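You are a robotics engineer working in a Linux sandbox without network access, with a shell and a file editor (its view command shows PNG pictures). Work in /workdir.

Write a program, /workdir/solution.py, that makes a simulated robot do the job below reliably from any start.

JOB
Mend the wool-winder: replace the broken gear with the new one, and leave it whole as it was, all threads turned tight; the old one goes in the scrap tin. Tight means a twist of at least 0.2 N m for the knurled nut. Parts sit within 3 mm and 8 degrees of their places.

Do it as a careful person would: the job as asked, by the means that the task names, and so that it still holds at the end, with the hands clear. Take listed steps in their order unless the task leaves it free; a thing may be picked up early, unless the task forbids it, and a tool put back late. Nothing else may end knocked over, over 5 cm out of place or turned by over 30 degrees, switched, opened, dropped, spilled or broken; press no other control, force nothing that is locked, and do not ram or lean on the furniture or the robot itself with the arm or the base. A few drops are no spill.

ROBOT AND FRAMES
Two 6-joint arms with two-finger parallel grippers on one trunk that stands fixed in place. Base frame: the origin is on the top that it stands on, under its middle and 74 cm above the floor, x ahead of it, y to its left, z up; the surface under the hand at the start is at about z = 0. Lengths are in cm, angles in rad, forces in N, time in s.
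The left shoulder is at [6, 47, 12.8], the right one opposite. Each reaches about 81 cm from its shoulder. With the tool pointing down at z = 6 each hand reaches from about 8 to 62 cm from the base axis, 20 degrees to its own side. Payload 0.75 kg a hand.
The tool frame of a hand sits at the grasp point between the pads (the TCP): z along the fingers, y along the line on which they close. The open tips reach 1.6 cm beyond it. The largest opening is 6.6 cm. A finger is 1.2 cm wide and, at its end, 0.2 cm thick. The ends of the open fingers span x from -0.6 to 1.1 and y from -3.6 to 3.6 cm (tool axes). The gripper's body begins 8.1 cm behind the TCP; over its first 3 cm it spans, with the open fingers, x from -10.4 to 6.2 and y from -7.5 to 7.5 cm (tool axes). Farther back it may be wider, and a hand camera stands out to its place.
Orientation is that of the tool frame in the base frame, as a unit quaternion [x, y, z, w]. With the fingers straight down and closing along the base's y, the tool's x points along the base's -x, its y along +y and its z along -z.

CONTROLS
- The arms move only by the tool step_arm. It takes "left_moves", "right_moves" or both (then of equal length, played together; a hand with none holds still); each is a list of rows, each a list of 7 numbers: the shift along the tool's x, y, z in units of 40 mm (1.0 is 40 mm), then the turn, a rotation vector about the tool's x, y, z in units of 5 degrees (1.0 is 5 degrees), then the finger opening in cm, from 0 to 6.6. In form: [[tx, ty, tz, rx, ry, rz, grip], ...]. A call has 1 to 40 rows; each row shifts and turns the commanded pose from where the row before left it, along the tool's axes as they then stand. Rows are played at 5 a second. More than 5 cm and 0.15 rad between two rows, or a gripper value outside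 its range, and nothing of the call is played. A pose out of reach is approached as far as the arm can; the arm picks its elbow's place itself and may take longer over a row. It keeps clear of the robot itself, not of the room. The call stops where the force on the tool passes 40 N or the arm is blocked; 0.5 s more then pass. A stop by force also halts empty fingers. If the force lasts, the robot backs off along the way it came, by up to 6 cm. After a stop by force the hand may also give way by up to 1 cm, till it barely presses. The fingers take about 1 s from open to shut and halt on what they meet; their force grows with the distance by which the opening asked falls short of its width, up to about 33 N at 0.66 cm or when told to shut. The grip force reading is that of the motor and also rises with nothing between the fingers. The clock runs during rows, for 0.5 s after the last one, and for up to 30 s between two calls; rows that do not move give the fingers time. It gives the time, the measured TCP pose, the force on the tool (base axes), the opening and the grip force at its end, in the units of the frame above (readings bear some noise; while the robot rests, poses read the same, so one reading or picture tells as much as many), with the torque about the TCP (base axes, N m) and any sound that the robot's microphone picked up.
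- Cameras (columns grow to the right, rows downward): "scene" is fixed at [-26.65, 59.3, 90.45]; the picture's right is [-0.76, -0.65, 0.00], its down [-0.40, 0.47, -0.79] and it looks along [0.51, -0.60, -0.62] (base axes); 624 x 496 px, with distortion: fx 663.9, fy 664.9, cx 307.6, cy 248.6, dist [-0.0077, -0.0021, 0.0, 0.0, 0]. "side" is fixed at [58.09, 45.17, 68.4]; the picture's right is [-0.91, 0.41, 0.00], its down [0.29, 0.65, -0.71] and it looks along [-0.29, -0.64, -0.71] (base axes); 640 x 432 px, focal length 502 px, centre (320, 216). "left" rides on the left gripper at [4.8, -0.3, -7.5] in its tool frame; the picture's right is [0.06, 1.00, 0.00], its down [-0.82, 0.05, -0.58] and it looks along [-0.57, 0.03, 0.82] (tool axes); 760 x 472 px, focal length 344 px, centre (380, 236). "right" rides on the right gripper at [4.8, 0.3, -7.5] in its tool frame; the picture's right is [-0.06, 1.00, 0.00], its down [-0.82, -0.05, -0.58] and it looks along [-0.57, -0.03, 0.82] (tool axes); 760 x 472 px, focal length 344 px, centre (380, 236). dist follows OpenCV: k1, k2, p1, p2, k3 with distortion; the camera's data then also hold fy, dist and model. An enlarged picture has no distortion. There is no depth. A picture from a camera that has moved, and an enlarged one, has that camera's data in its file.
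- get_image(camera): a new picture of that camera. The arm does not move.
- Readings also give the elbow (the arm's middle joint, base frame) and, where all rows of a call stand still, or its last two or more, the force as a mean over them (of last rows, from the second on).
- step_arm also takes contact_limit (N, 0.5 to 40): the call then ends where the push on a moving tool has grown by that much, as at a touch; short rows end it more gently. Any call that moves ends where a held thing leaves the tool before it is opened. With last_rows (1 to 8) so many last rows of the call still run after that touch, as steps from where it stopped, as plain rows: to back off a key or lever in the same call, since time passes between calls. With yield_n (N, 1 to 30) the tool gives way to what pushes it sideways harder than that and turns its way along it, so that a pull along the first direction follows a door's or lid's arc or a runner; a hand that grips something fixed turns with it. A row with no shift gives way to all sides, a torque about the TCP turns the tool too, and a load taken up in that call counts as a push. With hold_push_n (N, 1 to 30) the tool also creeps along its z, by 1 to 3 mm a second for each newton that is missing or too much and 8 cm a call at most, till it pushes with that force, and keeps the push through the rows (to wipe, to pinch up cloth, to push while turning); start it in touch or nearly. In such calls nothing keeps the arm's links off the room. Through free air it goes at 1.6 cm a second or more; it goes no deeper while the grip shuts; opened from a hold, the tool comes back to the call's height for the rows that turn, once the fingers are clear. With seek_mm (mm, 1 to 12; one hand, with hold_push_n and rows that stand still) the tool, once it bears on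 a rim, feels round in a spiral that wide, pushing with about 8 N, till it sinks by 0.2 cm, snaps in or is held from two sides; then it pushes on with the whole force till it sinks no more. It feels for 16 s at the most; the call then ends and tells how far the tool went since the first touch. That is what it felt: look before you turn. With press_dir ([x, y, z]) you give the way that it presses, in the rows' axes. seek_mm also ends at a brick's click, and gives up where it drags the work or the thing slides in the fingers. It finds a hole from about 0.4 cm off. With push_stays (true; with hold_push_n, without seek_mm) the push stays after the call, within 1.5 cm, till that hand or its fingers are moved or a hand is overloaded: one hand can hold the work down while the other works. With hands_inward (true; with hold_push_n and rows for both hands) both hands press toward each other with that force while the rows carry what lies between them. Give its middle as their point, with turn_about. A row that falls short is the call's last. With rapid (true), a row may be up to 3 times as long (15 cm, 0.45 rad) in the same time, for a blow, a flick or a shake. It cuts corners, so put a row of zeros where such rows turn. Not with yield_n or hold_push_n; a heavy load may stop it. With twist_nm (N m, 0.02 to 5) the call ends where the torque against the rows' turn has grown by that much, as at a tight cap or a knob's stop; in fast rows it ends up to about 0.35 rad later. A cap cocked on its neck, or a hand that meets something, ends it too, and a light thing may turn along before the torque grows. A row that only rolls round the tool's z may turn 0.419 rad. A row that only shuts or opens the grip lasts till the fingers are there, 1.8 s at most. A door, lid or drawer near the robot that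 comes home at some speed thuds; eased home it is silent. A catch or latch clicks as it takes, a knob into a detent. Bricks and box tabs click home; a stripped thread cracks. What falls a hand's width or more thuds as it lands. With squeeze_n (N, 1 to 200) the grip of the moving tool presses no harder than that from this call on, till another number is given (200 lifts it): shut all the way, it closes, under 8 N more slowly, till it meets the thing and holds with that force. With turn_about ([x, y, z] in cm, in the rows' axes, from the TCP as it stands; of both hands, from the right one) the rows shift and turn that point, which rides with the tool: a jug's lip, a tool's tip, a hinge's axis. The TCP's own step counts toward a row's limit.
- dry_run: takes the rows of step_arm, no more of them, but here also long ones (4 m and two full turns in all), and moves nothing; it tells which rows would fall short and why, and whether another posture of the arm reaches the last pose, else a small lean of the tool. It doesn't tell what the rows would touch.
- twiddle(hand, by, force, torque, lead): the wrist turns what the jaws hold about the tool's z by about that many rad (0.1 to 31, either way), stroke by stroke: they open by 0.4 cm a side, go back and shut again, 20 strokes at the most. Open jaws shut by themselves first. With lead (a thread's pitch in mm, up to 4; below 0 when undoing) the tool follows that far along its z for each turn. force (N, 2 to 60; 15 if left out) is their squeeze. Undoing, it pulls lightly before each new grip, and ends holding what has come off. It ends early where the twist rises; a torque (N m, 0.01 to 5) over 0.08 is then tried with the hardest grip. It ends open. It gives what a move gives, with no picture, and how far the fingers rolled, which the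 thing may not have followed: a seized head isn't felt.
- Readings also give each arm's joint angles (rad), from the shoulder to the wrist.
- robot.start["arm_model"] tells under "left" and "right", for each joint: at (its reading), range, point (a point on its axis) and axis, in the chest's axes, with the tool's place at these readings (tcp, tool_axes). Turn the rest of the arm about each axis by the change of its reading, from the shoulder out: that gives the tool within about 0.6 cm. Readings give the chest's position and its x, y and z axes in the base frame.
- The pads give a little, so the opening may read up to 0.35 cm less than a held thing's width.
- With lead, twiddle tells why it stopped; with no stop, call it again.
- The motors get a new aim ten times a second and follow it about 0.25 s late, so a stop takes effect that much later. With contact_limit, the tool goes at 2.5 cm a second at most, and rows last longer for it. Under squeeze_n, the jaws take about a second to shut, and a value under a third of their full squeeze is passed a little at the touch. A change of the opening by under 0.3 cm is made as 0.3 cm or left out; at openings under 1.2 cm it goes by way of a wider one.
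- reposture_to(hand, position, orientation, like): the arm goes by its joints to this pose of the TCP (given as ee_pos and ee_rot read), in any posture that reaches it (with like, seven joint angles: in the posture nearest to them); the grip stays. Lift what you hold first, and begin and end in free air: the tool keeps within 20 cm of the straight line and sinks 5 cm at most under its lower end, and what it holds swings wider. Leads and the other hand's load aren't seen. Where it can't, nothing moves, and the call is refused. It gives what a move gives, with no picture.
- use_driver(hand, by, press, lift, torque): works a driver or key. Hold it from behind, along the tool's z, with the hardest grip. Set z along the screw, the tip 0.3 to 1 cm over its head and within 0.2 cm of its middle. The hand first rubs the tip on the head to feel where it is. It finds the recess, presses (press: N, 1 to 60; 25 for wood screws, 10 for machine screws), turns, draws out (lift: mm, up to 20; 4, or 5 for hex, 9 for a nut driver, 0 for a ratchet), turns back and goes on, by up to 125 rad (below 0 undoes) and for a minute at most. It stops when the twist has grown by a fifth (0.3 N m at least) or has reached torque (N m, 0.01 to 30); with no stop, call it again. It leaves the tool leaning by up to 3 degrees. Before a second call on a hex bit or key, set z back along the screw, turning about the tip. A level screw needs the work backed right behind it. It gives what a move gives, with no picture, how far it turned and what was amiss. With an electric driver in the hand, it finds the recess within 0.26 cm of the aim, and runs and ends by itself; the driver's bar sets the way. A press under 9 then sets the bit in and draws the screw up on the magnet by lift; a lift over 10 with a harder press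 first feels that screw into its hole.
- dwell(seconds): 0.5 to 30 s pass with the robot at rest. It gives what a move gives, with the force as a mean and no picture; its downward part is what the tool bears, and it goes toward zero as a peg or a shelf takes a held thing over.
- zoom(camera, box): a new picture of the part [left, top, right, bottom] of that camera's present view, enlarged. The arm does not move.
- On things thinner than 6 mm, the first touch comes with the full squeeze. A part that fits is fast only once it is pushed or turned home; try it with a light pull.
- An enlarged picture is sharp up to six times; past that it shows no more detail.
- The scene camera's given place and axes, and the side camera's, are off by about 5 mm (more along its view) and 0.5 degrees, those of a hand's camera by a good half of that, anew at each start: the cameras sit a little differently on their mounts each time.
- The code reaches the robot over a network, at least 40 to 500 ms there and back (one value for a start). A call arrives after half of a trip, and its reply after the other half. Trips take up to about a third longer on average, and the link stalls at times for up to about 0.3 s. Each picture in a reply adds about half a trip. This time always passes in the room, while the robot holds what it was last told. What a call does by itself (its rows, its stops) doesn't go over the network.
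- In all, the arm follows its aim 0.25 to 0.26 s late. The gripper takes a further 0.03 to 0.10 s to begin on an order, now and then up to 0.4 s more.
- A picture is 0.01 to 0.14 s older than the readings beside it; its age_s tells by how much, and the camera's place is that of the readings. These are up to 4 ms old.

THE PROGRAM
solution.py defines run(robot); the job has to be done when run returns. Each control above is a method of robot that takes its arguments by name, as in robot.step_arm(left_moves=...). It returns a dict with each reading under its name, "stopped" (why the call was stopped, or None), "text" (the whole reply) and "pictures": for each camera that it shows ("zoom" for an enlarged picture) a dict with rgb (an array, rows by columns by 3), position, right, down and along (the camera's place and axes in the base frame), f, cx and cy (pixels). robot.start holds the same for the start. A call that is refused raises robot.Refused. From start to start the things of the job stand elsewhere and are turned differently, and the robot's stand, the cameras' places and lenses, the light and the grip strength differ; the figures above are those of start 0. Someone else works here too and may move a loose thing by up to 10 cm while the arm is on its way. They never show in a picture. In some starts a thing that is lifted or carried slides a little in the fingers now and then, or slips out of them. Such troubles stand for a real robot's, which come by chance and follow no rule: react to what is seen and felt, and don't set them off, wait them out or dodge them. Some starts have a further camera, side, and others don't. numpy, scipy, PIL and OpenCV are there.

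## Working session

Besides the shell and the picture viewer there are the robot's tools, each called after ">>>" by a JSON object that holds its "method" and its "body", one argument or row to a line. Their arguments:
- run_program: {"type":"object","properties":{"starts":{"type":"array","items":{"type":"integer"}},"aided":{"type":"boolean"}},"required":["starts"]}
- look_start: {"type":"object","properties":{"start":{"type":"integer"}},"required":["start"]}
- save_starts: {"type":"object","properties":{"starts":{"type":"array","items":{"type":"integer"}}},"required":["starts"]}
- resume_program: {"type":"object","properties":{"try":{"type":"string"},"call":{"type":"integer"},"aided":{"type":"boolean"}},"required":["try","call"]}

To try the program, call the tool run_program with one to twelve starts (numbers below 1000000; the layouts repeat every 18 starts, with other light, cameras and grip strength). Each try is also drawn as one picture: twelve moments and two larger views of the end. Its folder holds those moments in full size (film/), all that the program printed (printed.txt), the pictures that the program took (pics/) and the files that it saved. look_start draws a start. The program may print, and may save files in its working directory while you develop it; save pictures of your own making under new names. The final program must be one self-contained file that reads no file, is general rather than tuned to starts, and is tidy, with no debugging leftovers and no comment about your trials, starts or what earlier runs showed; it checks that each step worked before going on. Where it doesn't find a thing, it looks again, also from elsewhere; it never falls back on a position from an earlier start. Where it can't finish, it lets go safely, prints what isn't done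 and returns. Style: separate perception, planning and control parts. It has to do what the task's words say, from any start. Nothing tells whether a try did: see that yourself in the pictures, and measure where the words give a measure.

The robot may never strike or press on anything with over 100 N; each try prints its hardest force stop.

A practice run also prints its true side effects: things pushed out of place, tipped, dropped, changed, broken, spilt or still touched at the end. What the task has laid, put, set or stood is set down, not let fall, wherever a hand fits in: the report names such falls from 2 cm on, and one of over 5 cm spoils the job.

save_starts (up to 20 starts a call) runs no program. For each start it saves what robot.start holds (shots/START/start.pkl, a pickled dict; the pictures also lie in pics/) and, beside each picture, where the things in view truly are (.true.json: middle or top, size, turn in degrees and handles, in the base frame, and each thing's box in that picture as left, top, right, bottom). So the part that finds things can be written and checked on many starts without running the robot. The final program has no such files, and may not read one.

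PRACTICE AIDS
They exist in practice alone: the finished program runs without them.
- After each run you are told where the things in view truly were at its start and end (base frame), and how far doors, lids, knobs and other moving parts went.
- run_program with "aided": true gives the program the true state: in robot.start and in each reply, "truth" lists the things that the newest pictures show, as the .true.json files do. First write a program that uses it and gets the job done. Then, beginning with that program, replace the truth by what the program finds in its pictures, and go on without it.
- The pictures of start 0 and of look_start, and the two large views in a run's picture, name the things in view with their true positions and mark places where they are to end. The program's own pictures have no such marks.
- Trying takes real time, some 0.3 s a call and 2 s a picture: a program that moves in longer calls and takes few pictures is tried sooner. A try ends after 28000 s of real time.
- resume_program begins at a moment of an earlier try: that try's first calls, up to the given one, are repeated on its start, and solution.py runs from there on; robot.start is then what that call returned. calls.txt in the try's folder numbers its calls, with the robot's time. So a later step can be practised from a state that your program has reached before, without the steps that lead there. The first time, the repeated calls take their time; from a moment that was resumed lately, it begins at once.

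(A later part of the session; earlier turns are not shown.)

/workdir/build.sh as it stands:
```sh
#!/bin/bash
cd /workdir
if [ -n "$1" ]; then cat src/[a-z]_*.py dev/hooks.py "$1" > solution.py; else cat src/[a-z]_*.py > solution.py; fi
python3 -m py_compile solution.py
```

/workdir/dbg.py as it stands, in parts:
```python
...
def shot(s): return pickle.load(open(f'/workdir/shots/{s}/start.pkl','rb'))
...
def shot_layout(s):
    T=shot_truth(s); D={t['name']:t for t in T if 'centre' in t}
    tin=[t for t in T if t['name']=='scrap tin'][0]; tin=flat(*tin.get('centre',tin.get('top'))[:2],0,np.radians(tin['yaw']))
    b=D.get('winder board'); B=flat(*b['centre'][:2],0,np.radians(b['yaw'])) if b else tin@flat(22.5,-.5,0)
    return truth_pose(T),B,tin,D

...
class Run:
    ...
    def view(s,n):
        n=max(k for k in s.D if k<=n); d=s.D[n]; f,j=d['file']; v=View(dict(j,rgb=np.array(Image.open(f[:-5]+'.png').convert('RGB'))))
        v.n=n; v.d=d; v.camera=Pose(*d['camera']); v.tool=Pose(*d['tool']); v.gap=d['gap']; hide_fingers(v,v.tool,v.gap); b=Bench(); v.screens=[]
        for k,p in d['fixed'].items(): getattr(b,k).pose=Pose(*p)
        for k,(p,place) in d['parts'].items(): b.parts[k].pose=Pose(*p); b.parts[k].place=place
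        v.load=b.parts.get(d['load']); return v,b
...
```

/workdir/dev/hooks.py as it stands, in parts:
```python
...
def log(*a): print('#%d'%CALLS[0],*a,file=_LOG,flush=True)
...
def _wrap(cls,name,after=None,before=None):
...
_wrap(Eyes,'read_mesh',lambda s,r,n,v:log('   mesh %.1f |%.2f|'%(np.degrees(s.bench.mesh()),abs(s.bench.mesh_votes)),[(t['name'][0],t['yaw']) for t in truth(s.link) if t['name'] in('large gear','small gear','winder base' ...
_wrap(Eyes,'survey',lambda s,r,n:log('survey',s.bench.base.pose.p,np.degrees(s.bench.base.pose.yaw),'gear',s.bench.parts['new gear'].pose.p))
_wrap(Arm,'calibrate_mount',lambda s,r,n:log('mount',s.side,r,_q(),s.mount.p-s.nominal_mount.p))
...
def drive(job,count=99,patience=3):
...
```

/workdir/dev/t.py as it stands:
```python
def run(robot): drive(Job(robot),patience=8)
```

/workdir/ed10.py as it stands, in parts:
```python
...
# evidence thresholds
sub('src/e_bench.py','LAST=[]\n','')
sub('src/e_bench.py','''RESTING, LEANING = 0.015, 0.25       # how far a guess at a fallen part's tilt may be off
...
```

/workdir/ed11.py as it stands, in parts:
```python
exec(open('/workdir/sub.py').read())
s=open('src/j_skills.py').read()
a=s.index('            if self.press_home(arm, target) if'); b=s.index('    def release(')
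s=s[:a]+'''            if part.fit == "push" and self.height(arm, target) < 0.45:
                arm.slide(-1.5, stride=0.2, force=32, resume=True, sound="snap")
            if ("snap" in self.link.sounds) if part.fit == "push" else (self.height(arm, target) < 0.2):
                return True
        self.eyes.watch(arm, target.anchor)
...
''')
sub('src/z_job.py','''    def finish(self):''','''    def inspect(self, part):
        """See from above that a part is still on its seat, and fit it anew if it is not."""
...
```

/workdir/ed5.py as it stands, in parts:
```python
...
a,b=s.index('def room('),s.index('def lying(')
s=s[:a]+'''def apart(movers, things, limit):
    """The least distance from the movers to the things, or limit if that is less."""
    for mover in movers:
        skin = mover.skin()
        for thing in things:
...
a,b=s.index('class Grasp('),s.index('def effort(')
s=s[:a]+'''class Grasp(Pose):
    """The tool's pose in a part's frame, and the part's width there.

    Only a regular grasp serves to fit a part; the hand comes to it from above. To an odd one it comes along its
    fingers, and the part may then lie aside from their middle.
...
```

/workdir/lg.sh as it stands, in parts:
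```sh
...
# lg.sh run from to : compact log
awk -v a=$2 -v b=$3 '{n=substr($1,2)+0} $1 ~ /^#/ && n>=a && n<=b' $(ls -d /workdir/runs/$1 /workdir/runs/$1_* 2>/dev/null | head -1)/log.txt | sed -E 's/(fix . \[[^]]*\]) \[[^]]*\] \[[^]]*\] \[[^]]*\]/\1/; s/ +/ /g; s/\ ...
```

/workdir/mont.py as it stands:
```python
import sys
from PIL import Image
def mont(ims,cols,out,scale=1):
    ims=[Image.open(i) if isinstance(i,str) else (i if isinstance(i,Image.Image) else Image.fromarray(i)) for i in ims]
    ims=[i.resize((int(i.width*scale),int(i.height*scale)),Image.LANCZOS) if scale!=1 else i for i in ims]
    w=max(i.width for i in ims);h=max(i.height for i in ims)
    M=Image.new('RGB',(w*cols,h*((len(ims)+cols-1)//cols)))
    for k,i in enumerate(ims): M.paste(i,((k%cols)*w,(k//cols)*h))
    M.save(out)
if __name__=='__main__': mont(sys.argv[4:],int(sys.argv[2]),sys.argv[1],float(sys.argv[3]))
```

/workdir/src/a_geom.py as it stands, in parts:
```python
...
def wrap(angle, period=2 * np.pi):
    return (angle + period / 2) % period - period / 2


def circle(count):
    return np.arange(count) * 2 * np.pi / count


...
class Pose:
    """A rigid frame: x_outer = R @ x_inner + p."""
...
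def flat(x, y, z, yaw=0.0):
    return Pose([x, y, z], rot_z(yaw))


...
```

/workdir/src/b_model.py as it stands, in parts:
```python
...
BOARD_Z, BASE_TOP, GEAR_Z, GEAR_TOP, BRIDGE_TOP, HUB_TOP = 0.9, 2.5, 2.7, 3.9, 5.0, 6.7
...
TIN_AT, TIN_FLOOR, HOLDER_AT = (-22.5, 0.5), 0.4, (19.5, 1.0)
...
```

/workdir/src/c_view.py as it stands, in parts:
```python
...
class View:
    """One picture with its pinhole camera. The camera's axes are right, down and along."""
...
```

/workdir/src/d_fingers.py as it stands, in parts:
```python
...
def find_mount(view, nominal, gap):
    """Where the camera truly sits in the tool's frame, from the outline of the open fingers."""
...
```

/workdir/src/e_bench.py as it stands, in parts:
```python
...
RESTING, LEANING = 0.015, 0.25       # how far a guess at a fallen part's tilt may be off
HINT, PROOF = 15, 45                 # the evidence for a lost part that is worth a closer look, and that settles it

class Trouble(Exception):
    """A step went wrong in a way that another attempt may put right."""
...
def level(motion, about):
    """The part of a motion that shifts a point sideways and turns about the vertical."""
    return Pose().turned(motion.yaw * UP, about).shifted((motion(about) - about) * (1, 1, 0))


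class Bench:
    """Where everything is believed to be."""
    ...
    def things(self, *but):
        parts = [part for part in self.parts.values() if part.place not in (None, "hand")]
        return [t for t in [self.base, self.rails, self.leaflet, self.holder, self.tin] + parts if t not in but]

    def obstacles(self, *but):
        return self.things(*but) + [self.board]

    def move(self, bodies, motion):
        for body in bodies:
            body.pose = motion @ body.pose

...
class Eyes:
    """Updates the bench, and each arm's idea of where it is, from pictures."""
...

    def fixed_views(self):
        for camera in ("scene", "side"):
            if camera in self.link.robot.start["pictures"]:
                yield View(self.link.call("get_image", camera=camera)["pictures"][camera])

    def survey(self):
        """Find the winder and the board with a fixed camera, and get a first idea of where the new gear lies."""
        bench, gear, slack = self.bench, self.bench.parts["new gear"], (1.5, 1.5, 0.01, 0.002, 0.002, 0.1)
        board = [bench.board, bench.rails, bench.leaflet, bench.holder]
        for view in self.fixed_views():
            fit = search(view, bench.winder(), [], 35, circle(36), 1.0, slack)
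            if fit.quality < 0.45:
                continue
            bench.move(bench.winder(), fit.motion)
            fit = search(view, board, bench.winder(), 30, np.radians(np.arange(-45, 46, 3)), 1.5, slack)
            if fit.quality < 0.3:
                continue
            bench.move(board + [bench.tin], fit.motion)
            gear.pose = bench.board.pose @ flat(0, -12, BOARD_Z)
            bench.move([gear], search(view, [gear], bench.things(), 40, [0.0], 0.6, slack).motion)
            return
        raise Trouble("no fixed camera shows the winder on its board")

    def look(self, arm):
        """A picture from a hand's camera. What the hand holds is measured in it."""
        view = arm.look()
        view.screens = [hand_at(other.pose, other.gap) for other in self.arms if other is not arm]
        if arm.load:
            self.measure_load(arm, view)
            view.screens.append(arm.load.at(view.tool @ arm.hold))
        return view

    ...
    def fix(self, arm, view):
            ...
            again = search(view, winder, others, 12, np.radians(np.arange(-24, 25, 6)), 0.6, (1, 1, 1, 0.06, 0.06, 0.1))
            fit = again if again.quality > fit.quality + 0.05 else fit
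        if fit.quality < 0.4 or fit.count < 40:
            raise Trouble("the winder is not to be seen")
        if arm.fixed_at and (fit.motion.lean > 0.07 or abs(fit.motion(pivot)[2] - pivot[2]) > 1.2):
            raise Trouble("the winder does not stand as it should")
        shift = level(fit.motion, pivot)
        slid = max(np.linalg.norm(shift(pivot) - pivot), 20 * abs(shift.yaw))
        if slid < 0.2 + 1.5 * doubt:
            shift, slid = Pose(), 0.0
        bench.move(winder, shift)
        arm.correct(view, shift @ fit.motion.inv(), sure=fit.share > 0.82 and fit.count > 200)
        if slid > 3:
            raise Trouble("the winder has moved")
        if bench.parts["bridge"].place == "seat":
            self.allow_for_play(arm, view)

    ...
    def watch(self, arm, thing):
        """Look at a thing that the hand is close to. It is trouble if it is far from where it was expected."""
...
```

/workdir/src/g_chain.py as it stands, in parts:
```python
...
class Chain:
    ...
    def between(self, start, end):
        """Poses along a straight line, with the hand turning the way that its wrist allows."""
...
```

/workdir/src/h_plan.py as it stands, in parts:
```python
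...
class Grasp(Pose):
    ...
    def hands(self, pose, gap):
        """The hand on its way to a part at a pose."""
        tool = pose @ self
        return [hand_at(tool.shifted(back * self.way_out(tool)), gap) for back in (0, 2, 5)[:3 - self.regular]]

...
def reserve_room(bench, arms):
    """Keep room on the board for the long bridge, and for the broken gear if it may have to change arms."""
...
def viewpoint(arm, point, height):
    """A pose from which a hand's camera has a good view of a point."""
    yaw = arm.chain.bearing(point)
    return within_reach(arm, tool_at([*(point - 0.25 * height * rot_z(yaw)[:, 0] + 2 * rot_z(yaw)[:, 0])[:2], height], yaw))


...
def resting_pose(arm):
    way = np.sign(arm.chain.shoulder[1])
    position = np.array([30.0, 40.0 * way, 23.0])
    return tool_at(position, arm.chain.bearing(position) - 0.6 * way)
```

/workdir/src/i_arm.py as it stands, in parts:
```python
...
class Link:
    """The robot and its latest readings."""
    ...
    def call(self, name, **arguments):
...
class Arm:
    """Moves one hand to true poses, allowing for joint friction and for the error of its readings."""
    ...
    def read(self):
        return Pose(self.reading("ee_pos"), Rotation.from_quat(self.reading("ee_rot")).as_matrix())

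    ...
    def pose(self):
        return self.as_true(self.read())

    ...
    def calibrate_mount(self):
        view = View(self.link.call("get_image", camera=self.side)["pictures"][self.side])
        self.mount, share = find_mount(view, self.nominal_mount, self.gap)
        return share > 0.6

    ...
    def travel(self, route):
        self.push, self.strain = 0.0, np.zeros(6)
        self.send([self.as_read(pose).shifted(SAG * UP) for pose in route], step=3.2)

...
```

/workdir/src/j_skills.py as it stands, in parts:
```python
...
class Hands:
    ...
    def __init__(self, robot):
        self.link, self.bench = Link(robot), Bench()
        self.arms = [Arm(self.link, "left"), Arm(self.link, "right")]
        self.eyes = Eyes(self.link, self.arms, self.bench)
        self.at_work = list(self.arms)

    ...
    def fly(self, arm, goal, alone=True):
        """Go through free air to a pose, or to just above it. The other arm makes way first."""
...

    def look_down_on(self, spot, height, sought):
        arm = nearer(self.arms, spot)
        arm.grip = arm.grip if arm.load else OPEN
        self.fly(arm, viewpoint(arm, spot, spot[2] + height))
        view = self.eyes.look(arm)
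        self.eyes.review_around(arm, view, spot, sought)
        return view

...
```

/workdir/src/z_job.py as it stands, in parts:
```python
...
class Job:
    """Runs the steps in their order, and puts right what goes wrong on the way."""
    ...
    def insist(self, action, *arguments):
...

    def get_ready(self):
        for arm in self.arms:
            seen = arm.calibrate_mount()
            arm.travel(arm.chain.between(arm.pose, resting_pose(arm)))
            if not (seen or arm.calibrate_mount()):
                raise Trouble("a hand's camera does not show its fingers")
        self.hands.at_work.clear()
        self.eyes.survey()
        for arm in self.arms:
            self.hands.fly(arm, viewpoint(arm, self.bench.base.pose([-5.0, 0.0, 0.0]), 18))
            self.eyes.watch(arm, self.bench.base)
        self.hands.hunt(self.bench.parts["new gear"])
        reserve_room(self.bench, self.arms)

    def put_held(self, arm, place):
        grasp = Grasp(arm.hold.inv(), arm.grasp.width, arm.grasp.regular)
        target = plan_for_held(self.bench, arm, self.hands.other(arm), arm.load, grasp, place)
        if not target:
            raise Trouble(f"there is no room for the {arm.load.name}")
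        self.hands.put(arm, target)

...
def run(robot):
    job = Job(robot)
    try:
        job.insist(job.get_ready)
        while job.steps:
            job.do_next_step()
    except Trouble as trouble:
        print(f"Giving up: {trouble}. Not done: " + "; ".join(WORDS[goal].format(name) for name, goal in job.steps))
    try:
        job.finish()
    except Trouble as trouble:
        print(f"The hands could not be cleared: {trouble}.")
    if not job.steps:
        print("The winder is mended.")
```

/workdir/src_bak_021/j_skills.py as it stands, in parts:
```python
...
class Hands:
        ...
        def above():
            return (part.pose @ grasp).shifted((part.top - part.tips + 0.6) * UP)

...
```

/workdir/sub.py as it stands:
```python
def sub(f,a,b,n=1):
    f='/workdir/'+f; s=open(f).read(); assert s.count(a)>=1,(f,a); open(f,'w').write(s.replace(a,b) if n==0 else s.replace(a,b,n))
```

>>> {"method": "save_starts", "body": {
  "starts": [9000,9001,9002,9003,9004,9005,9006,9007,9008,9009,9010,9011,9012,9013,9014,9015,9016,9017,9018,9019]
}}

```text
shots/9000: start.pkl, pics/000_scene.true.json, pics/000_right.true.json, pics/000_left.true.json, pics/000_side.true.json
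shots/9001: start.pkl, pics/000_scene.true.json, pics/000_right.true.json, pics/000_left.true.json, pics/000_side.true.json
shots/9002: start.pkl, pics/000_scene.true.json, pics/000_right.true.json, pics/000_left.true.json, pics/000_side.true.json
shots/9003: start.pkl, pics/000_scene.true.json, pics/000_right.true.json, pics/000_left.true.json, pics/000_side.true.json
shots/9004: start.pkl, pics/000_scene.true.json, pics/000_right.true.json, pics/000_left.true.json, pics/000_side.true.json
shots/9005: start.pkl, pics/000_scene.true.json, pics/000_right.true.json, pics/000_left.true.json, pics/000_side.true.json
shots/9006: start.pkl, pics/000_scene.true.json, pics/000_right.true.json, pics/000_left.true.json, pics/000_side.true.json
shots/9007: start.pkl, pics/000_scene.true.json, pics/000_right.true.json, pics/000_left.true.json, pics/000_side.true.json
shots/9008: start.pkl, pics/000_scene.true.json, pics/000_right.true.json, pics/000_left.true.json, pics/000_side.true.json
shots/9009: start.pkl, pics/000_scene.true.json, pics/000_right.true.json, pics/000_left.true.json, pics/000_side.true.json
shots/9010: start.pkl, pics/000_scene.true.json, pics/000_right.true.json, pics/000_left.true.json, pics/000_side.true.json
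shots/9011: start.pkl, pics/000_scene.true.json, pics/000_right.true.json, pics/000_left.true.json, pics/000_side.true.json
shots/9012: start.pkl, pics/000_scene.true.json, pics/000_right.true.json, pics/000_left.true.json, pics/000_side.true.json
shots/9013: start.pkl, pics/000_scene.true.json, pics/000_right.true.json, pics/000_left.true.json, pics/000_side.true.json
shots/9014: start.pkl, pics/000_scene.true.json, pics/000_right.true.json, pics/000_left.true.json, pics/000_side.true.json
shots/9015: start.pkl, pics/000_scene.true.json, pics/000_right.true.json, pics/000_left.true.json, pics/000_side.true.json
shots/9016: start.pkl, pics/000_scene.true.json, pics/000_right.true.json, pics/000_left.true.json, pics/000_side.true.json
shots/9017: start.pkl, pics/000_scene.true.json, pics/000_right.true.json, pics/000_left.true.json, pics/000_side.true.json
shots/9018: start.pkl, pics/000_scene.true.json, pics/000_right.true.json, pics/000_left.true.json, pics/000_side.true.json
shots/9019: start.pkl, pics/000_scene.true.json, pics/000_right.true.json, pics/000_left.true.json, pics/000_side.true.json
```

>>> {"method": "save_starts", "body": {
  "starts": [9020,9021,9022,9023,9024,9025,9026,9027,9028,9029,9030,9031,9032,9033,9034,9035,9036,9037,9038,9039]
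}}

```text
shots/9020: start.pkl, pics/000_scene.true.json, pics/000_right.true.json, pics/000_left.true.json, pics/000_side.true.json
shots/9021: start.pkl, pics/000_scene.true.json, pics/000_right.true.json, pics/000_left.true.json, pics/000_side.true.json
shots/9022: start.pkl, pics/000_scene.true.json, pics/000_right.true.json, pics/000_left.true.json, pics/000_side.true.json
shots/9023: start.pkl, pics/000_scene.true.json, pics/000_right.true.json, pics/000_left.true.json, pics/000_side.true.json
shots/9024: start.pkl, pics/000_scene.true.json, pics/000_right.true.json, pics/000_left.true.json, pics/000_side.true.json
shots/9025: start.pkl, pics/000_scene.true.json, pics/000_right.true.json, pics/000_left.true.json, pics/000_side.true.json
shots/9026: start.pkl, pics/000_scene.true.json, pics/000_right.true.json, pics/000_left.true.json, pics/000_side.true.json
shots/9027: start.pkl, pics/000_scene.true.json, pics/000_right.true.json, pics/000_left.true.json, pics/000_side.true.json
shots/9028: start.pkl, pics/000_scene.true.json, pics/000_right.true.json, pics/000_left.true.json, pics/000_side.true.json
shots/9029: start.pkl, pics/000_scene.true.json, pics/000_right.true.json, pics/000_left.true.json, pics/000_side.true.json
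shots/9030: start.pkl, pics/000_scene.true.json, pics/000_right.true.json, pics/000_left.true.json, pics/000_side.true.json
shots/9031: start.pkl, pics/000_scene.true.json, pics/000_right.true.json, pics/000_left.true.json, pics/000_side.true.json
shots/9032: start.pkl, pics/000_scene.true.json, pics/000_right.true.json, pics/000_left.true.json, pics/000_side.true.json
shots/9033: start.pkl, pics/000_scene.true.json, pics/000_right.true.json, pics/000_left.true.json, pics/000_side.true.json
shots/9034: start.pkl, pics/000_scene.true.json, pics/000_right.true.json, pics/000_left.true.json, pics/000_side.true.json
shots/9035: start.pkl, pics/000_scene.true.json, pics/000_right.true.json, pics/000_left.true.json, pics/000_side.true.json
shots/9036: start.pkl, pics/000_scene.true.json, pics/000_right.true.json, pics/000_left.true.json, pics/000_side.true.json
shots/9037: start.pkl, pics/000_scene.true.json, pics/000_right.true.json, pics/000_left.true.json, pics/000_side.true.json
shots/9038: start.pkl, pics/000_scene.true.json, pics/000_right.true.json, pics/000_left.true.json, pics/000_side.true.json
shots/9039: start.pkl, pics/000_scene.true.json, pics/000_right.true.json, pics/000_left.true.json, pics/000_side.true.json
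```

```bash
cd /workdir && cat > t11.py <<'EOF'
# survey + mount calibration on saved starts
exec(open('dbg.py').read())
class FR:
    Refused=KeyError
    def __init__(s,n): s.start=shot(n); s.used=[]
    def get_image(s,camera): s.used.append(camera); return dict(s.start)
_s=search; Q=[]
def search(*a):
    f=_s(*a); Q.append(f.quality); return f
for s in map(int,sys.argv[1:]):
    try: W,B,tin,D=shot_layout(s)
    except Exception as e: print(s,'no truth',e); continue
    r=FR(s); link=Link(r); arms=[Arm(link,'left'),Arm(link,'right')]; b=Bench(); e=Eyes(link,arms,b); t0=time.time(); Q.clear()
    try: e.survey()
    except Trouble as t: print(s,'TROUBLE',t,np.round(Q,2)); continue
    m=[find_mount(View(r.start['pictures'][a.side]),a.nominal_mount,a.gap)[1] for a in arms]
    g=D.get('new gear')
    print(s,r.used[-1],np.round(Q,2),'W %.1f %.1f'%(np.linalg.norm((b.base.pose.p-W.p)[:2]),np.degrees(wrap(b.base.pose.yaw-W.yaw))),'B %.1f %.1f'%(np.linalg.norm((b.board.pose.p-B.p)[:2]),np.degrees(wrap(b.board.pose.yaw-B.yaw))),'G',g and '%.1f'%np.linalg.norm(b.parts['new gear'].pose.p[:2]-g['centre'][:2]),'mount',np.round(m,2),'grey',View(r.start['pictures']['scene']).grey,'%.0fs'%(time.time()-t0),flush=True)
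EOF
export OMP_NUM_THREADS=1; (python3 t11.py $(seq 9000 9019) > /tmp/a.txt 2>&1 &  python3 t11.py $(seq 9020 9039) > /tmp/b.txt 2>&1; wait); cat /tmp/a.txt /tmp/b.txt
```

```text
9000 scene [0.83 0.69 0.92] W 1.5 0.1 B 1.3 -0.3 G 1.6 mount [1. 1.] grey [ 4.95 -0.01 -0.06] 11s
9001 scene [0.81 0.75 0.14] W 2.0 -0.0 B 1.9 -0.7 G 50.8 mount [1. 1.] grey [ 5.4   0.09 -0.1 ] 10s
9002 scene [0.85 0.61 0.79] W 1.2 -0.4 B 1.5 -0.5 G 1.5 mount [0.99 0.99] grey [ 4.9   0.01 -0.11] 7s
9003 scene [0.88 0.77 0.92] W 0.5 0.3 B 0.5 -0.1 G 0.7 mount [1. 1.] grey [ 4.81 -0.01 -0.06] 8s
9004 scene [0.78 0.45 0.72] W 0.9 0.4 B 0.6 0.4 G 1.1 mount [1. 1.] grey [ 5.01  0.05 -0.12] 8s
9005 scene [0.81 0.67 0.43] W 1.8 -0.2 B 1.7 -0.1 G 2.9 mount [0.99 1.  ] grey [ 5.12  0.   -0.03] 7s
9006 scene [0.8  0.67 0.92] W 1.2 -0.1 B 1.8 -0.2 G 1.5 mount [1. 1.] grey [ 4.89  0.07 -0.14] 7s
9007 scene [0.87 0.65 0.92] W 1.2 -0.5 B 2.3 0.2 G 1.4 mount [1. 1.] grey [ 5.03  0.07 -0.2 ] 7s
9008 scene [0.82 0.73 0.92] W 0.6 0.0 B 0.6 0.2 G 0.8 mount [1. 1.] grey [ 5.11  0.05 -0.1 ] 7s
9009 scene [0.91 0.64 0.9 ] W 0.6 0.2 B 0.7 0.6 G 0.7 mount [1.   0.97] grey [ 5.31  0.   -0.02] 6s
9010 scene [0.84 0.78 0.92] W 0.6 -0.1 B 0.7 -0.1 G 0.7 mount [1. 1.] grey [ 5.02  0.04 -0.14] 7s
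9011 scene [0.83 0.4  0.88] W 1.6 -0.4 B 2.7 -0.0 G 2.0 mount [1. 1.] grey [ 5.06 -0.   -0.04] 7s
9012 scene [0.86 0.65 0.88] W 0.7 -0.5 B 0.8 -0.6 G 0.8 mount [1. 1.] grey [ 5.21  0.07 -0.11] 7s
9013 scene [0.66 0.57 0.92] W 1.4 -0.7 B 0.8 -0.8 G 1.7 mount [1. 1.] grey [ 4.97 -0.01 -0.07] 8s
9014 scene [0.79 0.63 0.9 ] W 0.9 -0.4 B 0.9 0.1 G 1.1 mount [1. 1.] grey [ 5.02  0.05 -0.15] 9s
9015 scene [0.71 0.71 0.92] W 0.9 -0.3 B 0.9 0.1 G 0.8 mount [1. 1.] grey [ 5.3   0.04 -0.04] 6s
9016 scene [0.72 0.63 0.92] W 0.8 0.7 B 0.8 0.2 G 0.6 mount [0.99 0.99] grey [ 5.15 -0.02 -0.05] 7s
9017 scene [0.8  0.63 0.81] W 1.2 0.6 B 1.1 0.9 G 1.4 mount [1. 1.] grey [ 4.84  0.06 -0.18] 8s
9018 scene [0.75 0.57 0.88] W 0.5 0.7 B 0.5 0.2 G 0.8 mount [1. 1.] grey [ 4.92  0.04 -0.09] 10s
9019 scene [0.73 0.8  0.11] W 0.4 0.1 B 0.5 -0.4 G 46.0 mount [1. 1.] grey [ 5.24  0.03 -0.08] 7s
9020 scene [0.84 0.64 0.89] W 0.5 0.6 B 0.5 0.3 G 0.5 mount [1. 1.] grey [ 4.78  0.02 -0.11] 10s
9021 scene [0.82 0.73 0.88] W 0.4 0.1 B 0.3 -0.3 G 0.3 mount [0.99 1.  ] grey [ 4.94 -0.02 -0.08] 8s
9022 scene [0.79 0.57 0.62] W 0.2 -0.2 B 0.2 -0.1 G 0.1 mount [1. 1.] grey [ 4.5   0.06 -0.08] 11s
9023 scene [0.82 0.63 0.87] W 0.6 0.4 B 0.6 0.4 G 0.7 mount [1. 1.] grey [ 4.8   0.01 -0.14] 10s
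9024 scene [0.85 0.61 0.92] W 0.9 -0.0 B 1.1 -0.4 G 1.1 mount [1. 1.] grey [ 4.95 -0.01 -0.08] 9s
9025 scene [0.85 0.54 0.46] W 1.2 -0.7 B 0.8 -0.1 G 1.3 mount [1. 1.] grey [ 5.1  -0.02 -0.07] 10s
9026 scene [0.84 0.57 0.92] W 0.7 0.4 B 0.7 0.5 G 0.8 mount [1. 1.] grey [ 4.7   0.02 -0.12] 7s
9027 scene [0.74 0.67 0.92] W 1.2 0.0 B 1.0 0.4 G 1.1 mount [1. 1.] grey [ 5.07  0.06 -0.1 ] 7s
9028 scene [0.79 0.58 0.87] W 0.6 -0.4 B 0.7 -0.3 G 0.8 mount [1. 1.] grey [ 5.21  0.03 -0.07] 7s
9029 scene [0.81 0.72 0.92] W 0.4 0.1 B 0.3 0.3 G 0.5 mount [1. 1.] grey [ 4.82  0.06 -0.15] 10s
9030 scene [0.65 0.56 0.25] W 2.7 0.1 B 2.9 -0.6 G 45.3 mount [1. 1.] grey [ 5.09  0.07 -0.18] 7s
9031 scene [0.84 0.62 0.35] W 0.4 0.0 B 0.3 -0.1 G 28.9 mount [0.99 1.  ] grey [ 4.53 -0.06 -0.03] 9s
9032 scene [0.77 0.6  0.92] W 1.4 0.0 B 1.4 0.3 G 1.9 mount [1. 1.] grey [ 5.17  0.01 -0.07] 7s
9033 scene [0.81 0.67 0.92] W 1.2 0.0 B 1.1 0.3 G 1.3 mount [1. 1.] grey [ 5.02  0.02 -0.04] 7s
9034 scene [0.85 0.73 0.89] W 0.7 -0.2 B 0.6 -0.7 G 0.8 mount [1. 1.] grey [ 5.31 -0.02 -0.04] 6s
9035 scene [0.63 0.72 0.89] W 0.7 0.2 B 0.5 0.5 G 0.8 mount [1. 1.] grey [ 5.4   0.07 -0.13] 7s
9036 scene [0.76 0.8  0.9 ] W 1.4 0.6 B 1.2 0.2 G 1.3 mount [1. 1.] grey [ 5.21 -0.03 -0.04] 8s
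9037 scene [0.87 0.74 0.89] W 0.3 0.6 B 0.4 0.1 G 0.4 mount [1. 1.] grey [ 4.85  0.06 -0.21] 8s
9038 scene [0.81 0.71 0.84] W 0.7 0.0 B 0.7 -0.2 G 1.1 mount [1. 1.] grey [ 4.83  0.06 -0.13] 9s
9039 scene [0.95 0.73 0.92] W 0.1 0.1 B 0.1 -0.2 G 0.2 mount [0.99 1.  ] grey [ 5.05  0.1  -0.16] 6s
```

```bash
cd /workdir && python3 - <<'EOF'
exec(open('/workdir/sub.py').read())
sub('src/e_bench.py','''            bench.move([gear], search(view, [gear], bench.things(), 40, [0.0], 0.6, slack).motion)
''','''            fit = search(view, [gear], bench.things(), 40, [0.0], 0.6, slack)
            if fit.quality > 0.4:
                bench.move([gear], fit.motion)
''')
EOF
./build.sh dev/t.py
```

```text
(no output)
```

>>> {"method": "run_program", "body": {
  "starts": [9030],
  "aided": true
}}

```text
start 9030: the program ran to its end; ended at 163 s after 63 calls; force stops 0; side effects: none; picture: runs/034_start9030/film.png
truly, at the start (base frame, cm): winder base middle [29.9, -3.2, 3.5], turned -84.0 degrees; large gear middle [29.2, 3.9, 5.3], turned -84.0 degrees; small gear middle [30.2, -6.4, 5.3], turned -84.0 degrees; new gear middle [37.4, -24.5, 1.5], turned 130.0 degrees; bridge plate middle [29.9, -3.3, 4.6], turned -84.0 degrees; yarn guide middle [31.1, -15.4, 7.3], turned -84.0 degrees; winding cone middle [30.2, -6.4, 11.2], turned -84.0 degrees; knurled nut middle [28.8, 8.8, 5.6], turned -84.0 degrees; knurled nut middle [30.7, -11.3, 5.6], turned -84.0 degrees; push-on crank middle [29.0, 5.9, 8.5], turned -84.0 degrees; push-on turntable middle [30.2, -6.4, 8.7], turned -84.0 degrees; broken gear middle [29.9, -2.1, 3.3], turned -73.0 degrees; scrap tin top [45.1, 18.8, 1.3], turned -88.0 degrees; scrap tin middle [45.1, 18.8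, 2.3], turned -88.0 degrees; winder board middle [45.3, -3.7, 1.7], turned -88.0 degrees; winder leaflet middle [61.2, -3.2, 14.2], turned -88.0 degrees
truly, at the end (base frame, cm): winder base middle [29.9, -3.2, 3.5], turned -84.0 degrees; large gear middle [29.2, 3.9, 5.3], turned -84.0 degrees; small gear middle [30.2, -6.4, 5.3], turned -84.0 degrees; new gear middle [37.4, -24.5, 1.5], turned 130.0 degrees; bridge plate middle [29.9, -3.3, 4.6], turned -84.0 degrees; yarn guide middle [31.1, -15.4, 7.3], turned -84.0 degrees; winding cone middle [30.2, -6.4, 11.2], turned -84.0 degrees; knurled nut middle [28.8, 8.8, 5.6], turned -84.0 degrees; knurled nut middle [30.7, -11.3, 5.6], turned -84.0 degrees; push-on crank middle [29.0, 5.9, 8.5], turned -84.0 degrees; push-on turntable middle [30.2, -6.4, 8.7], turned -84.0 degrees; broken gear middle [29.9, -2.1, 3.3], turned -73.0 degrees; scrap tin top [45.1, 18.8, 1.3], turned -88.0 degrees; salon towel middle [29.1, -57.4, 3.1], its own corners [[23.9, -46.5, 0.3], [31.6, -58.4, 0.3], [25.6, -67.9, 0.3], [33.1, -49.4, 1.2]], 18% lying open; scrap tin middle [45.1, 18.8, 2.3], turned -88.0 degrees; winder board middle [45.3, -3.7, 1.7], turned -88.0 degrees
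Trouble: the winder has moved.
Trouble: the winder has moved.
Trouble: the winder has moved.
Trouble: the winder has moved.
Trouble: the winder has moved.
Trouble: the winder has moved.
Trouble: the winder has moved.
Trouble: the winder has moved.
Trouble: the winder has moved.
ended at [('cone', 'board')] KeyboardInterrupt()
calls 63 recoveries 9
```

```bash
cd /workdir && grep -v checkpoint runs/034_start9030/log.txt | head -30 | cut -c1-220
```

```text
#1 mount left True [1.00/152 1.00/152 1.00/152] [ 0.04 -0.03 -0.04]
#2    travel l [30. 40. 23.] top 24.0 miss [ 0.31 -0.1   0.38] t 2.9
#3 mount right True [1.00/152 1.00/152 1.00/152] [ 0.41  0.09 -0.48]
#4    travel r [ 30. -40.  23.] top 25.9 miss [0.05 0.22 0.17] t 5.4
#5 survey [28.81 -0.83 -0.  ] -84.0033054916905 gear [ 35.71 -21.45   0.91]
#6    travel l [27.13  6.36 18.  ] top 23.3 miss [-0.09  0.36  0.8 ] t 16.0
#7    TROUBLE in fix the winder has moved [0.42/433 0.49/508 0.97/1034 0.70/738 0.97/1034 0.31/328 0.97/1034]
#7 RECOVER () {'set_down': False}
#8 mount left True [1.00/152 1.00/152 1.00/152] [ 0.04 -0.03 -0.04]
#9    travel l [30. 40. 23.] top 23.0 miss [ 0.2  -0.17  0.19] t 23.0
#10 mount right True [1.00/152 1.00/152 1.00/152] [ 0.41  0.09 -0.48]
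#11    travel r [ 30. -40.  23.] top 23.0 miss [0.01 0.12 0.12] t 24.1
#12 survey [28.8 -0.8 -0. ] -84.01357470221642 gear [ 35.69 -21.42   0.93]
#13    travel l [27.12  6.39 18.  ] top 23.2 miss [-0.11  0.39  0.81] t 36.0
#14    TROUBLE in fix the winder has moved [0.31/296 0.60/630 0.97/1022 0.97/1022 0.65/690 0.97/1023 0.97/1026]
#14 RECOVER () {'set_down': False}
#15 mount left True [1.00/152 1.00/152 1.00/152] [ 0.04 -0.03 -0.04]
#16    travel l [30. 40. 23.] top 23.0 miss [0.14 0.03 0.36] t 43.5
#17 mount right True [1.00/152 1.00/152 1.00/152] [ 0.41  0.09 -0.48]
#18    travel r [ 30. -40.  23.] top 23.0 miss [0.01 0.12 0.12] t 44.6
#19 survey [28.81 -0.82 -0.  ] -83.9381445430161 gear [ 35.65 -21.44   0.95]
#20    travel l [27.13  6.38 18.  ] top 23.4 miss [0.05 0.3  0.76] t 54.4
#21    TROUBLE in fix the winder has moved [0.20/192 0.21/203 0.30/290 0.65/652 0.97/986 0.97/985 0.63/654]
#21 RECOVER () {'set_down': True}
#22 mount left True [1.00/152 1.00/152 1.00/152] [ 0.04 -0.03 -0.04]
#23    travel l [30. 40. 23.] top 23.0 miss [ 0.16 -0.26  0.16] t 61.3
#24 mount right True [1.00/152 1.00/152 1.00/152] [ 0.41  0.09 -0.48]
#25    travel r [ 30. -40.  23.] top 23.0 miss [0.01 0.12 0.12] t 62.3
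#26 survey [28.79 -0.8  -0.  ] -83.97783844372093 gear [ 35.63 -21.42   0.97]
#27    travel l [27.11  6.39 18.  ] top 23.2 miss [-0.09  0.55  0.87] t 74.5
```

```bash
cd /workdir && cat > ed12.py <<'EOF'
exec(open('/workdir/sub.py').read())
s=open('src/e_bench.py').read()
a=s.index('    def fixed_views(self):'); b=s.index('    def look(self, arm):')
s=s[:a]+'''    def fixed_views(self):
        for camera in ("scene", "side"):
            if camera in self.link.robot.start["pictures"]:
                yield View(self.link.call("get_image", camera=camera)["pictures"][camera])

    def survey(self, view, tilt):
        """Find the winder and the board, and get a first idea of where the new gear lies. Tells whether they are there.

        tilt is how far the camera may lean from its given pose.
        """
        bench, gear = self.bench, self.bench.parts["new gear"]

        def place(bodies, others, radius, turns, step, least):
            fit = search(view, bodies, others, radius, turns, step, (1.5, 1.5, 10 * tilt, tilt, tilt, 0.1))
            if fit.quality > least:
                bench.move(bodies, level(fit.motion, bodies[0].pose.p))
            return fit.quality > least

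        board = [bench.board, bench.rails, bench.leaflet, bench.holder]
        if not (place(bench.winder(), [], 35, circle(36), 1.0, 0.45)
                and place(board, bench.winder(), 30, np.radians(np.arange(-45, 46, 3)), 1.5, 0.3)):
            return False
        bench.tin.pose, gear.pose = (bench.board.pose @ flat(*at, BOARD_Z) for at in (TIN_AT, (0, -12)))
        place([gear], bench.things(), 40, [0.0], 0.6, 0.4)
        return True

'''+s[b:]
open('src/e_bench.py','w').write(s)
sub('src/e_bench.py','''        if slid < 0.2 + 1.5 * doubt:
            shift, slid = Pose(), 0.0
        bench.move(winder, shift)
''','''        if slid < 0.2 + 1.5 * doubt or not arm.fixed_at:
            shift, slid = Pose(), 0.0
        if not any(each.fixed_at for each in self.arms):
            shift, winder = Pose((fit.motion(pivot) - pivot) * SURVEY_SHARE), bench.obstacles() + [bench.parts["new gear"]]
        bench.move(winder, shift)
''')
sub('src/e_bench.py','''HINT, PROOF =''','''SURVEY_SHARE = (0.6, 0.6, 0.0)       # the survey's share in the first disagreement with a hand's camera
HINT, PROOF =''')
s=open('src/z_job.py').read()
a=s.index('    def get_ready(self):'); b=s.index('    def put_held(')
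s=s[:a]+'''    def get_ready(self):
        for arm in self.arms:
            self.insist(self.hands.stand_by, arm)
        self.insist(self.hands.look_round)
        for arm in self.arms:
            self.insist(self.hands.take_bearings, arm)
        self.insist(self.hands.hunt, self.bench.parts["new gear"])
        reserve_room(self.bench, self.arms)

'''+s[b:]
s=s.replace('job.insist(job.get_ready)','job.get_ready()')
open('src/z_job.py','w').write(s)
sub('src/j_skills.py','''    def look_down_on(self, spot, height, sought):''','''    # ---- looking ----

    def stand_by(self, arm):
        """Find where a hand's camera sits, and take the arm out of the fixed cameras' view."""
        seen = arm.calibrate_mount()
        arm.travel(arm.chain.between(arm.pose, resting_pose(arm)))
        if not (seen or arm.calibrate_mount()):
            raise Trouble("a hand's camera does not show its fingers")

    def look_round(self):
        """Survey the bench with a fixed camera, or else with a hand's camera from high above."""
        if any(self.eyes.survey(view, 0.002) for view in self.eyes.fixed_views()):
            return
        for arm in self.arms:
            self.fly(arm, viewpoint(arm, self.bench.base.pose.p, 30))
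            if self.eyes.survey(arm.look(), 0.05):
                return
        raise Trouble("no camera shows the winder on its board")

    def take_bearings(self, arm):
        self.fly(arm, viewpoint(arm, self.bench.base.pose([-5.0, 0.0, 0.0]), 18))
        self.eyes.watch(arm, self.bench.base)

    def look_down_on(self, spot, height, sought):''')
sub('src/j_skills.py','self.at_work = list(self.arms)','self.at_work = []')
sub('dev/hooks.py',"_wrap(Eyes,'survey',lambda s,r,n:log('survey',","_wrap(Eyes,'survey',lambda s,r,n,*a:log('survey',r,s.bench.board.pose.p,np.degrees(s.bench.board.pose.yaw),")
h=open('dev/hooks.py').read().replace('job.insist(job.get_ready)','job.get_ready()'); open('dev/hooks.py','w').write(h)
EOF
python3 ed12.py && cat > dev/t.py <<'EOF'
def run(robot):
    Eyes.fixed_views=lambda s: []
    _s=search
    def s2(*a):
        f=_s(*a); log('search %.2f'%f.quality); return f
    globals()['search']=s2
    drive(Job(robot),count=0,patience=1)
EOF
./build.sh dev/t.py; sed -i 's/try: e.survey()/try: assert e.survey(next(e.fixed_views()),0.002)/' t11.py; OMP_NUM_THREADS=1 python3 t11.py 9011 9030 9004
```

```text
9011 scene [0.83 0.4  0.88] W 1.6 -0.4 B 2.7 -0.0 G 2.0 mount [1. 1.] grey [ 5.06 -0.   -0.04] 10s
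9030 scene [0.64 0.56 0.12] W 2.6 0.4 B 3.3 -0.7 G 24.2 mount [1. 1.] grey [ 5.09  0.07 -0.18] 9s
9004 scene [0.78 0.47 0.71] W 0.9 0.4 B 0.6 0.4 G 1.1 mount [1. 1.] grey [ 5.01  0.05 -0.12] 10s
```

>>> {"method": "run_program", "body": {
  "starts": [9030,9003],
  "aided": true
}}

```text
start 9030: the program ran to its end; ended at 31 s after 15 calls; force stops 0; side effects: none; picture: runs/035_start9030/film.png
truly, at the start (base frame, cm): winder base middle [29.9, -3.2, 3.5], turned -84.0 degrees; large gear middle [29.2, 3.9, 5.3], turned -84.0 degrees; small gear middle [30.2, -6.4, 5.3], turned -84.0 degrees; new gear middle [37.4, -24.5, 1.5], turned 130.0 degrees; bridge plate middle [29.9, -3.3, 4.6], turned -84.0 degrees; yarn guide middle [31.1, -15.4, 7.3], turned -84.0 degrees; winding cone middle [30.2, -6.4, 11.2], turned -84.0 degrees; knurled nut middle [28.8, 8.8, 5.6], turned -84.0 degrees; knurled nut middle [30.7, -11.3, 5.6], turned -84.0 degrees; push-on crank middle [29.0, 5.9, 8.5], turned -84.0 degrees; push-on turntable middle [30.2, -6.4, 8.7], turned -84.0 degrees; broken gear middle [29.9, -2.1, 3.3], turned -73.0 degrees; scrap tin top [45.1, 18.8, 1.3], turned -88.0 degrees; scrap tin middle [45.1, 18.8, 2.3], turned -88.0 degrees; winder board middle [45.3, -3.7, 1.7], turned -88.0 degrees; winder leaflet middle [61.2, -3.2, 14.2], turned -88.0 degrees
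truly, at the end (base frame, cm): winder base middle [29.9, -3.2, 3.5], turned -84.0 degrees; large gear middle [29.2, 3.9, 5.3], turned -84.0 degrees; small gear middle [30.2, -6.4, 5.3], turned -84.0 degrees; new gear middle [37.4, -24.5, 1.5], turned 130.0 degrees; bridge plate middle [29.9, -3.3, 4.6], turned -84.0 degrees; yarn guide middle [31.1, -15.4, 7.3], turned -84.0 degrees; winding cone middle [30.2, -6.4, 11.2], turned -84.0 degrees; knurled nut middle [28.8, 8.8, 5.6], turned -84.0 degrees; knurled nut middle [30.7, -11.3, 5.6], turned -84.0 degrees; push-on crank middle [29.0, 5.9, 8.5], turned -84.0 degrees; push-on turntable middle [30.2, -6.4, 8.7], turned -84.0 degrees; broken gear middle [29.9, -2.1, 3.3], turned -73.0 degrees; scrap tin top [45.1, 18.8, 1.3], turned -88.0 degrees; small t-shirt middle [31.1, 48.9, 3.2], its own corners (two of the hem, then the upper outer ends) [[23.2, 48.5, 0.1], [30.4, 49.3, 0.1], [36.0, 39.1, 0.1], [25.6, 56.6, 0.1]], the middle of its top edge [39.5, 46.7, 0.5], 20% lying open; winder board middle [45.3, -3.7, 1.7], turned -88.0 degrees; winder leaflet middle [61.2, -3.2, 14.2], turned -88.0 degrees
calls 15 recoveries 0

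start 9003: the program ran to its end; ended at 62 s after 21 calls; force stops 0; side effects: none; picture: runs/035_start9003/film.png
truly, at the start (base frame, cm): winder base middle [26.2, 18.7, 3.5], turned -85.0 degrees; large gear middle [25.6, 25.7, 5.3], turned -85.0 degrees; small gear middle [26.4, 15.5, 5.3], turned -85.0 degrees; new gear middle [31.6, -12.0, 1.5], turned -142.0 degrees; bridge plate middle [26.2, 18.6, 4.6], turned -85.0 degrees; yarn guide middle [27.2, 6.4, 7.3], turned -85.0 degrees; winding cone middle [26.4, 15.5, 11.2], turned -85.0 degrees; knurled nut middle [25.2, 30.6, 5.6], turned -85.0 degrees; knurled nut middle [26.9, 10.6, 5.6], turned -85.0 degrees; push-on crank middle [25.4, 27.7, 8.5], turned -85.0 degrees; push-on turntable middle [26.4, 15.5, 8.7], turned -85.0 degrees; broken gear middle [26.2, 19.7, 3.3], turned -74.0 degrees; scrap tin top [41.3, 23.3, 1.3], turned -89.0 degrees; salon towel middle [29.1, -52.4, 3.1], its own corners [[24.0, -41.5, 0.3], [31.6, -53.4, 0.3], [25.6, -62.9, 0.3], [33.1, -44.4, 1.2]], 18% lying open; small t-shirt middle [31.1, 53.9, 3.2], its own corners (two of the hem, then the upper outer ends) [[23.2, 53.5, 0.1], [30.4, 54.3, 0.1], [36.0, 44.1, 0.1], [25.6, 61.6, 0.1]], the middle of its top edge [39.5, 51.7, 0.5], 20% lying open; scrap tin middle [41.3, 23.3, 2.3], turned -89.0 degrees
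truly, at the end (base frame, cm): winder base middle [26.2, 18.7, 3.5], turned -85.0 degrees; large gear middle [25.6, 25.7, 5.3], turned -85.0 degrees; small gear middle [26.4, 15.5, 5.3], turned -85.0 degrees; new gear middle [31.6, -12.0, 1.5], turned -142.0 degrees; bridge plate middle [26.2, 18.6, 4.6], turned -85.0 degrees; yarn guide middle [27.2, 6.4, 7.3], turned -85.0 degrees; winding cone middle [26.5, 15.4, 11.2], turned -87.0 degrees; knurled nut middle [25.2, 30.6, 5.6], turned -85.0 degrees; knurled nut middle [26.9, 10.6, 5.6], turned -85.0 degrees; push-on crank middle [25.4, 27.7, 8.5], turned -85.0 degrees; push-on turntable middle [26.4, 15.5, 8.7], turned -85.0 degrees; broken gear middle [26.2, 19.7, 3.3], turned -74.0 degrees; scrap tin top [41.3, 23.3, 1.3], turned -89.0 degrees; winder board middle [41.1, 0.8, 1.7], turned -89.0 degrees; small t-shirt middle [31.1, 53.9, 3.2], its own corners (two of the hem, then the upper outer ends) [[23.2, 53.5, 0.1], [30.4, 54.3, 0.1], [36.0, 44.1, 0.1], [25.6, 61.6, 0.1]], the middle of its top edge [39.5, 51.7, 0.5], 20% lying open; winder leaflet middle [56.9, 0.9, 14.2], turned -89.0 degrees
calls 21 recoveries 0
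```

```bash
cd /workdir && for s in 9030 9003; do grep -v checkpoint runs/035_start$s/log.txt | sed -E 's/ +/ /g' | tail -n +5 | cut -c1-200; done
```

```text
#5 travel l [32.11 4.68 30. ] top 30.0 miss [-0.11 0.36 0.78] t 8.6
#6 search 0.96
#6 search 0.78
#6 search 0.89
#6 survey True [45.96 -5.7 0. ] -89.04085817028715 [30.51 -5.07 0. ] -85.2912945120764 gear [ 37.92 -27.64 0.9 ]
#7 travel l [28.96 2.14 18. ] top 30.8 miss [0.09 0.07 1.3 ] t 16.4
#8 fix l [0.97/793 0.97/649 0.95/144] [ 0.03 -0.04 0.03] [0.13 0.12 0.01] [ 0.3 0.2 -0.1 -0.7 2.4 -0.1] base [29.82 -4.53] -85.3 
#9 travel l [30. 40. 23.] top 23.0 miss [ 0.14 -0.09 0.26] t 20.5
#10 travel r [28.3 -1.79 18. ] top 23.1 miss [-0.06 -0.2 0.82] t 23.9
#11 fix r [0.97/707 0.96/547 0.98/161] [-0. -0.03 -0.01] [-0.01 -0.05 -0.02] [-0.2 -0.1 0.2 -1.6 0.9 -2.6] 
#11 hunt
#12 travel r [ 35.56 -28.16 15.9 ] top 18.8 miss [-0. 0.46 -0.15] t 27.2
#13 tumbled new gear 0.89 [ 36.99 -25.77 0.93] est-true [-0.18 0.04 0.02] true_in_W [21.94 5.36 1.5 ] yaw -140/-146 tilt 0/0 cpu 10
#14 travel r [ 36.47 -26.12 10.52] top 15.7 miss [0.09 0.08 1.16] t 30.6
#15 tumbled new gear 0.91 [ 37.02 -25.8 0.87] est-true [-0.15 0.07 -0.04] true_in_W [21.94 5.36 1.5 ] yaw 18/-146 tilt 0/0 cpu 12
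#15 FOUND new gear board [ 37.02 -25.8 0.87] lean 0
#5 travel l [32.11 4.68 30. ] top 30.0 miss [0.07 0.14 0.4 ] t 8.7
#6 search 0.27
#6 survey False [45. 0. 0.] -90.0 [35. 0. 0.] 0.0 gear [33.94 0. 2.7 ]
#7 travel l [30. 40. 23.] top 30.4 miss [ 0.01 -0.38 0.34] t 18.0
#8 travel r [32.11 -4.68 30. ] top 30.0 miss [-0.12 0.08 0.5 ] t 21.4
#9 search 0.87
#9 search 0.84
#9 search 0.05
#9 survey True [40.72 0.74 0. ] -89.28969875476126 [25.71 18.54 0. ] -85.00092659793856 gear [28.72 0.59 0.9 ]
#10 travel r [ 30. -40. 23.] top 30.5 miss [0.14 0.16 0.37] t 34.1
#11 travel l [23.68 25.45 18. ] top 23.3 miss [0.1 0.32 0.8 ] t 36.1
#12 fix l [0.95/674 0.95/525 0.95/155] [0.01 0. 0.01] [0. 0.05 0.06] [ 0.5 0.1 -0.1 -1.2 1.2 -8.3] base [25.89 18.29] -85.0 
#13 travel l [30. 40. 23.] top 23.0 miss [-0.13 -0.24 -0.14] t 38.7
#14 travel r [24.79 20.86 18. ] top 23.4 miss [ 0.14 -0.41 -0.43] t 43.7
#15 fix r [0.87/213 0.88/188 0.77/23] [-0.02 -0.01 -0.01] [ 0.04 -0.06 -0.05] [ 0.3 0.1 0.2 -0.9 -0.4 -0.5] 
#15 hunt
#16 travel r [ 30. -40. 23.] top 23.0 miss [0.34 0.28 0.25] t 49.5
#17 travel l [28.03 2.11 15.9 ] top 22.9 miss [0.12 0.47 0.32] t 52.9
#18 fix l [0.98/127 0.98/104 1.00/25] [-0.08 -0.13 0.05] [ 0.21 -0.51 0.51] [ 0.5 0.1 -0.1 -1.2 1.2 -8.3] 
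#18 tumbled new gear 0.93 [ 31.5 -12.16 1.05] est-true [-0.22 0.05 0.14] true_in_W [31.04 2.89 1.5 ] yaw -50/-57 tilt 0/0 cpu 20
#19 travel l [30. 40. 23.] top 23.0 miss [ 0.29 -0.4 0.29] t 58.6
#20 travel r [ 31.11 -12.69 10.64] top 23.3 miss [-0.03 -0.56 0.46] t 61.4
#21 tumbled new gear 0.89 [ 31.21 -12.45 0.73] est-true [ 0.05 -0.27 -0.17] true_in_W [31.04 2.89 1.5 ] yaw -95/-57 tilt 0/0 cpu 21
#21 FOUND new gear board [ 31.21 -12.45 0.73] lean 0
```

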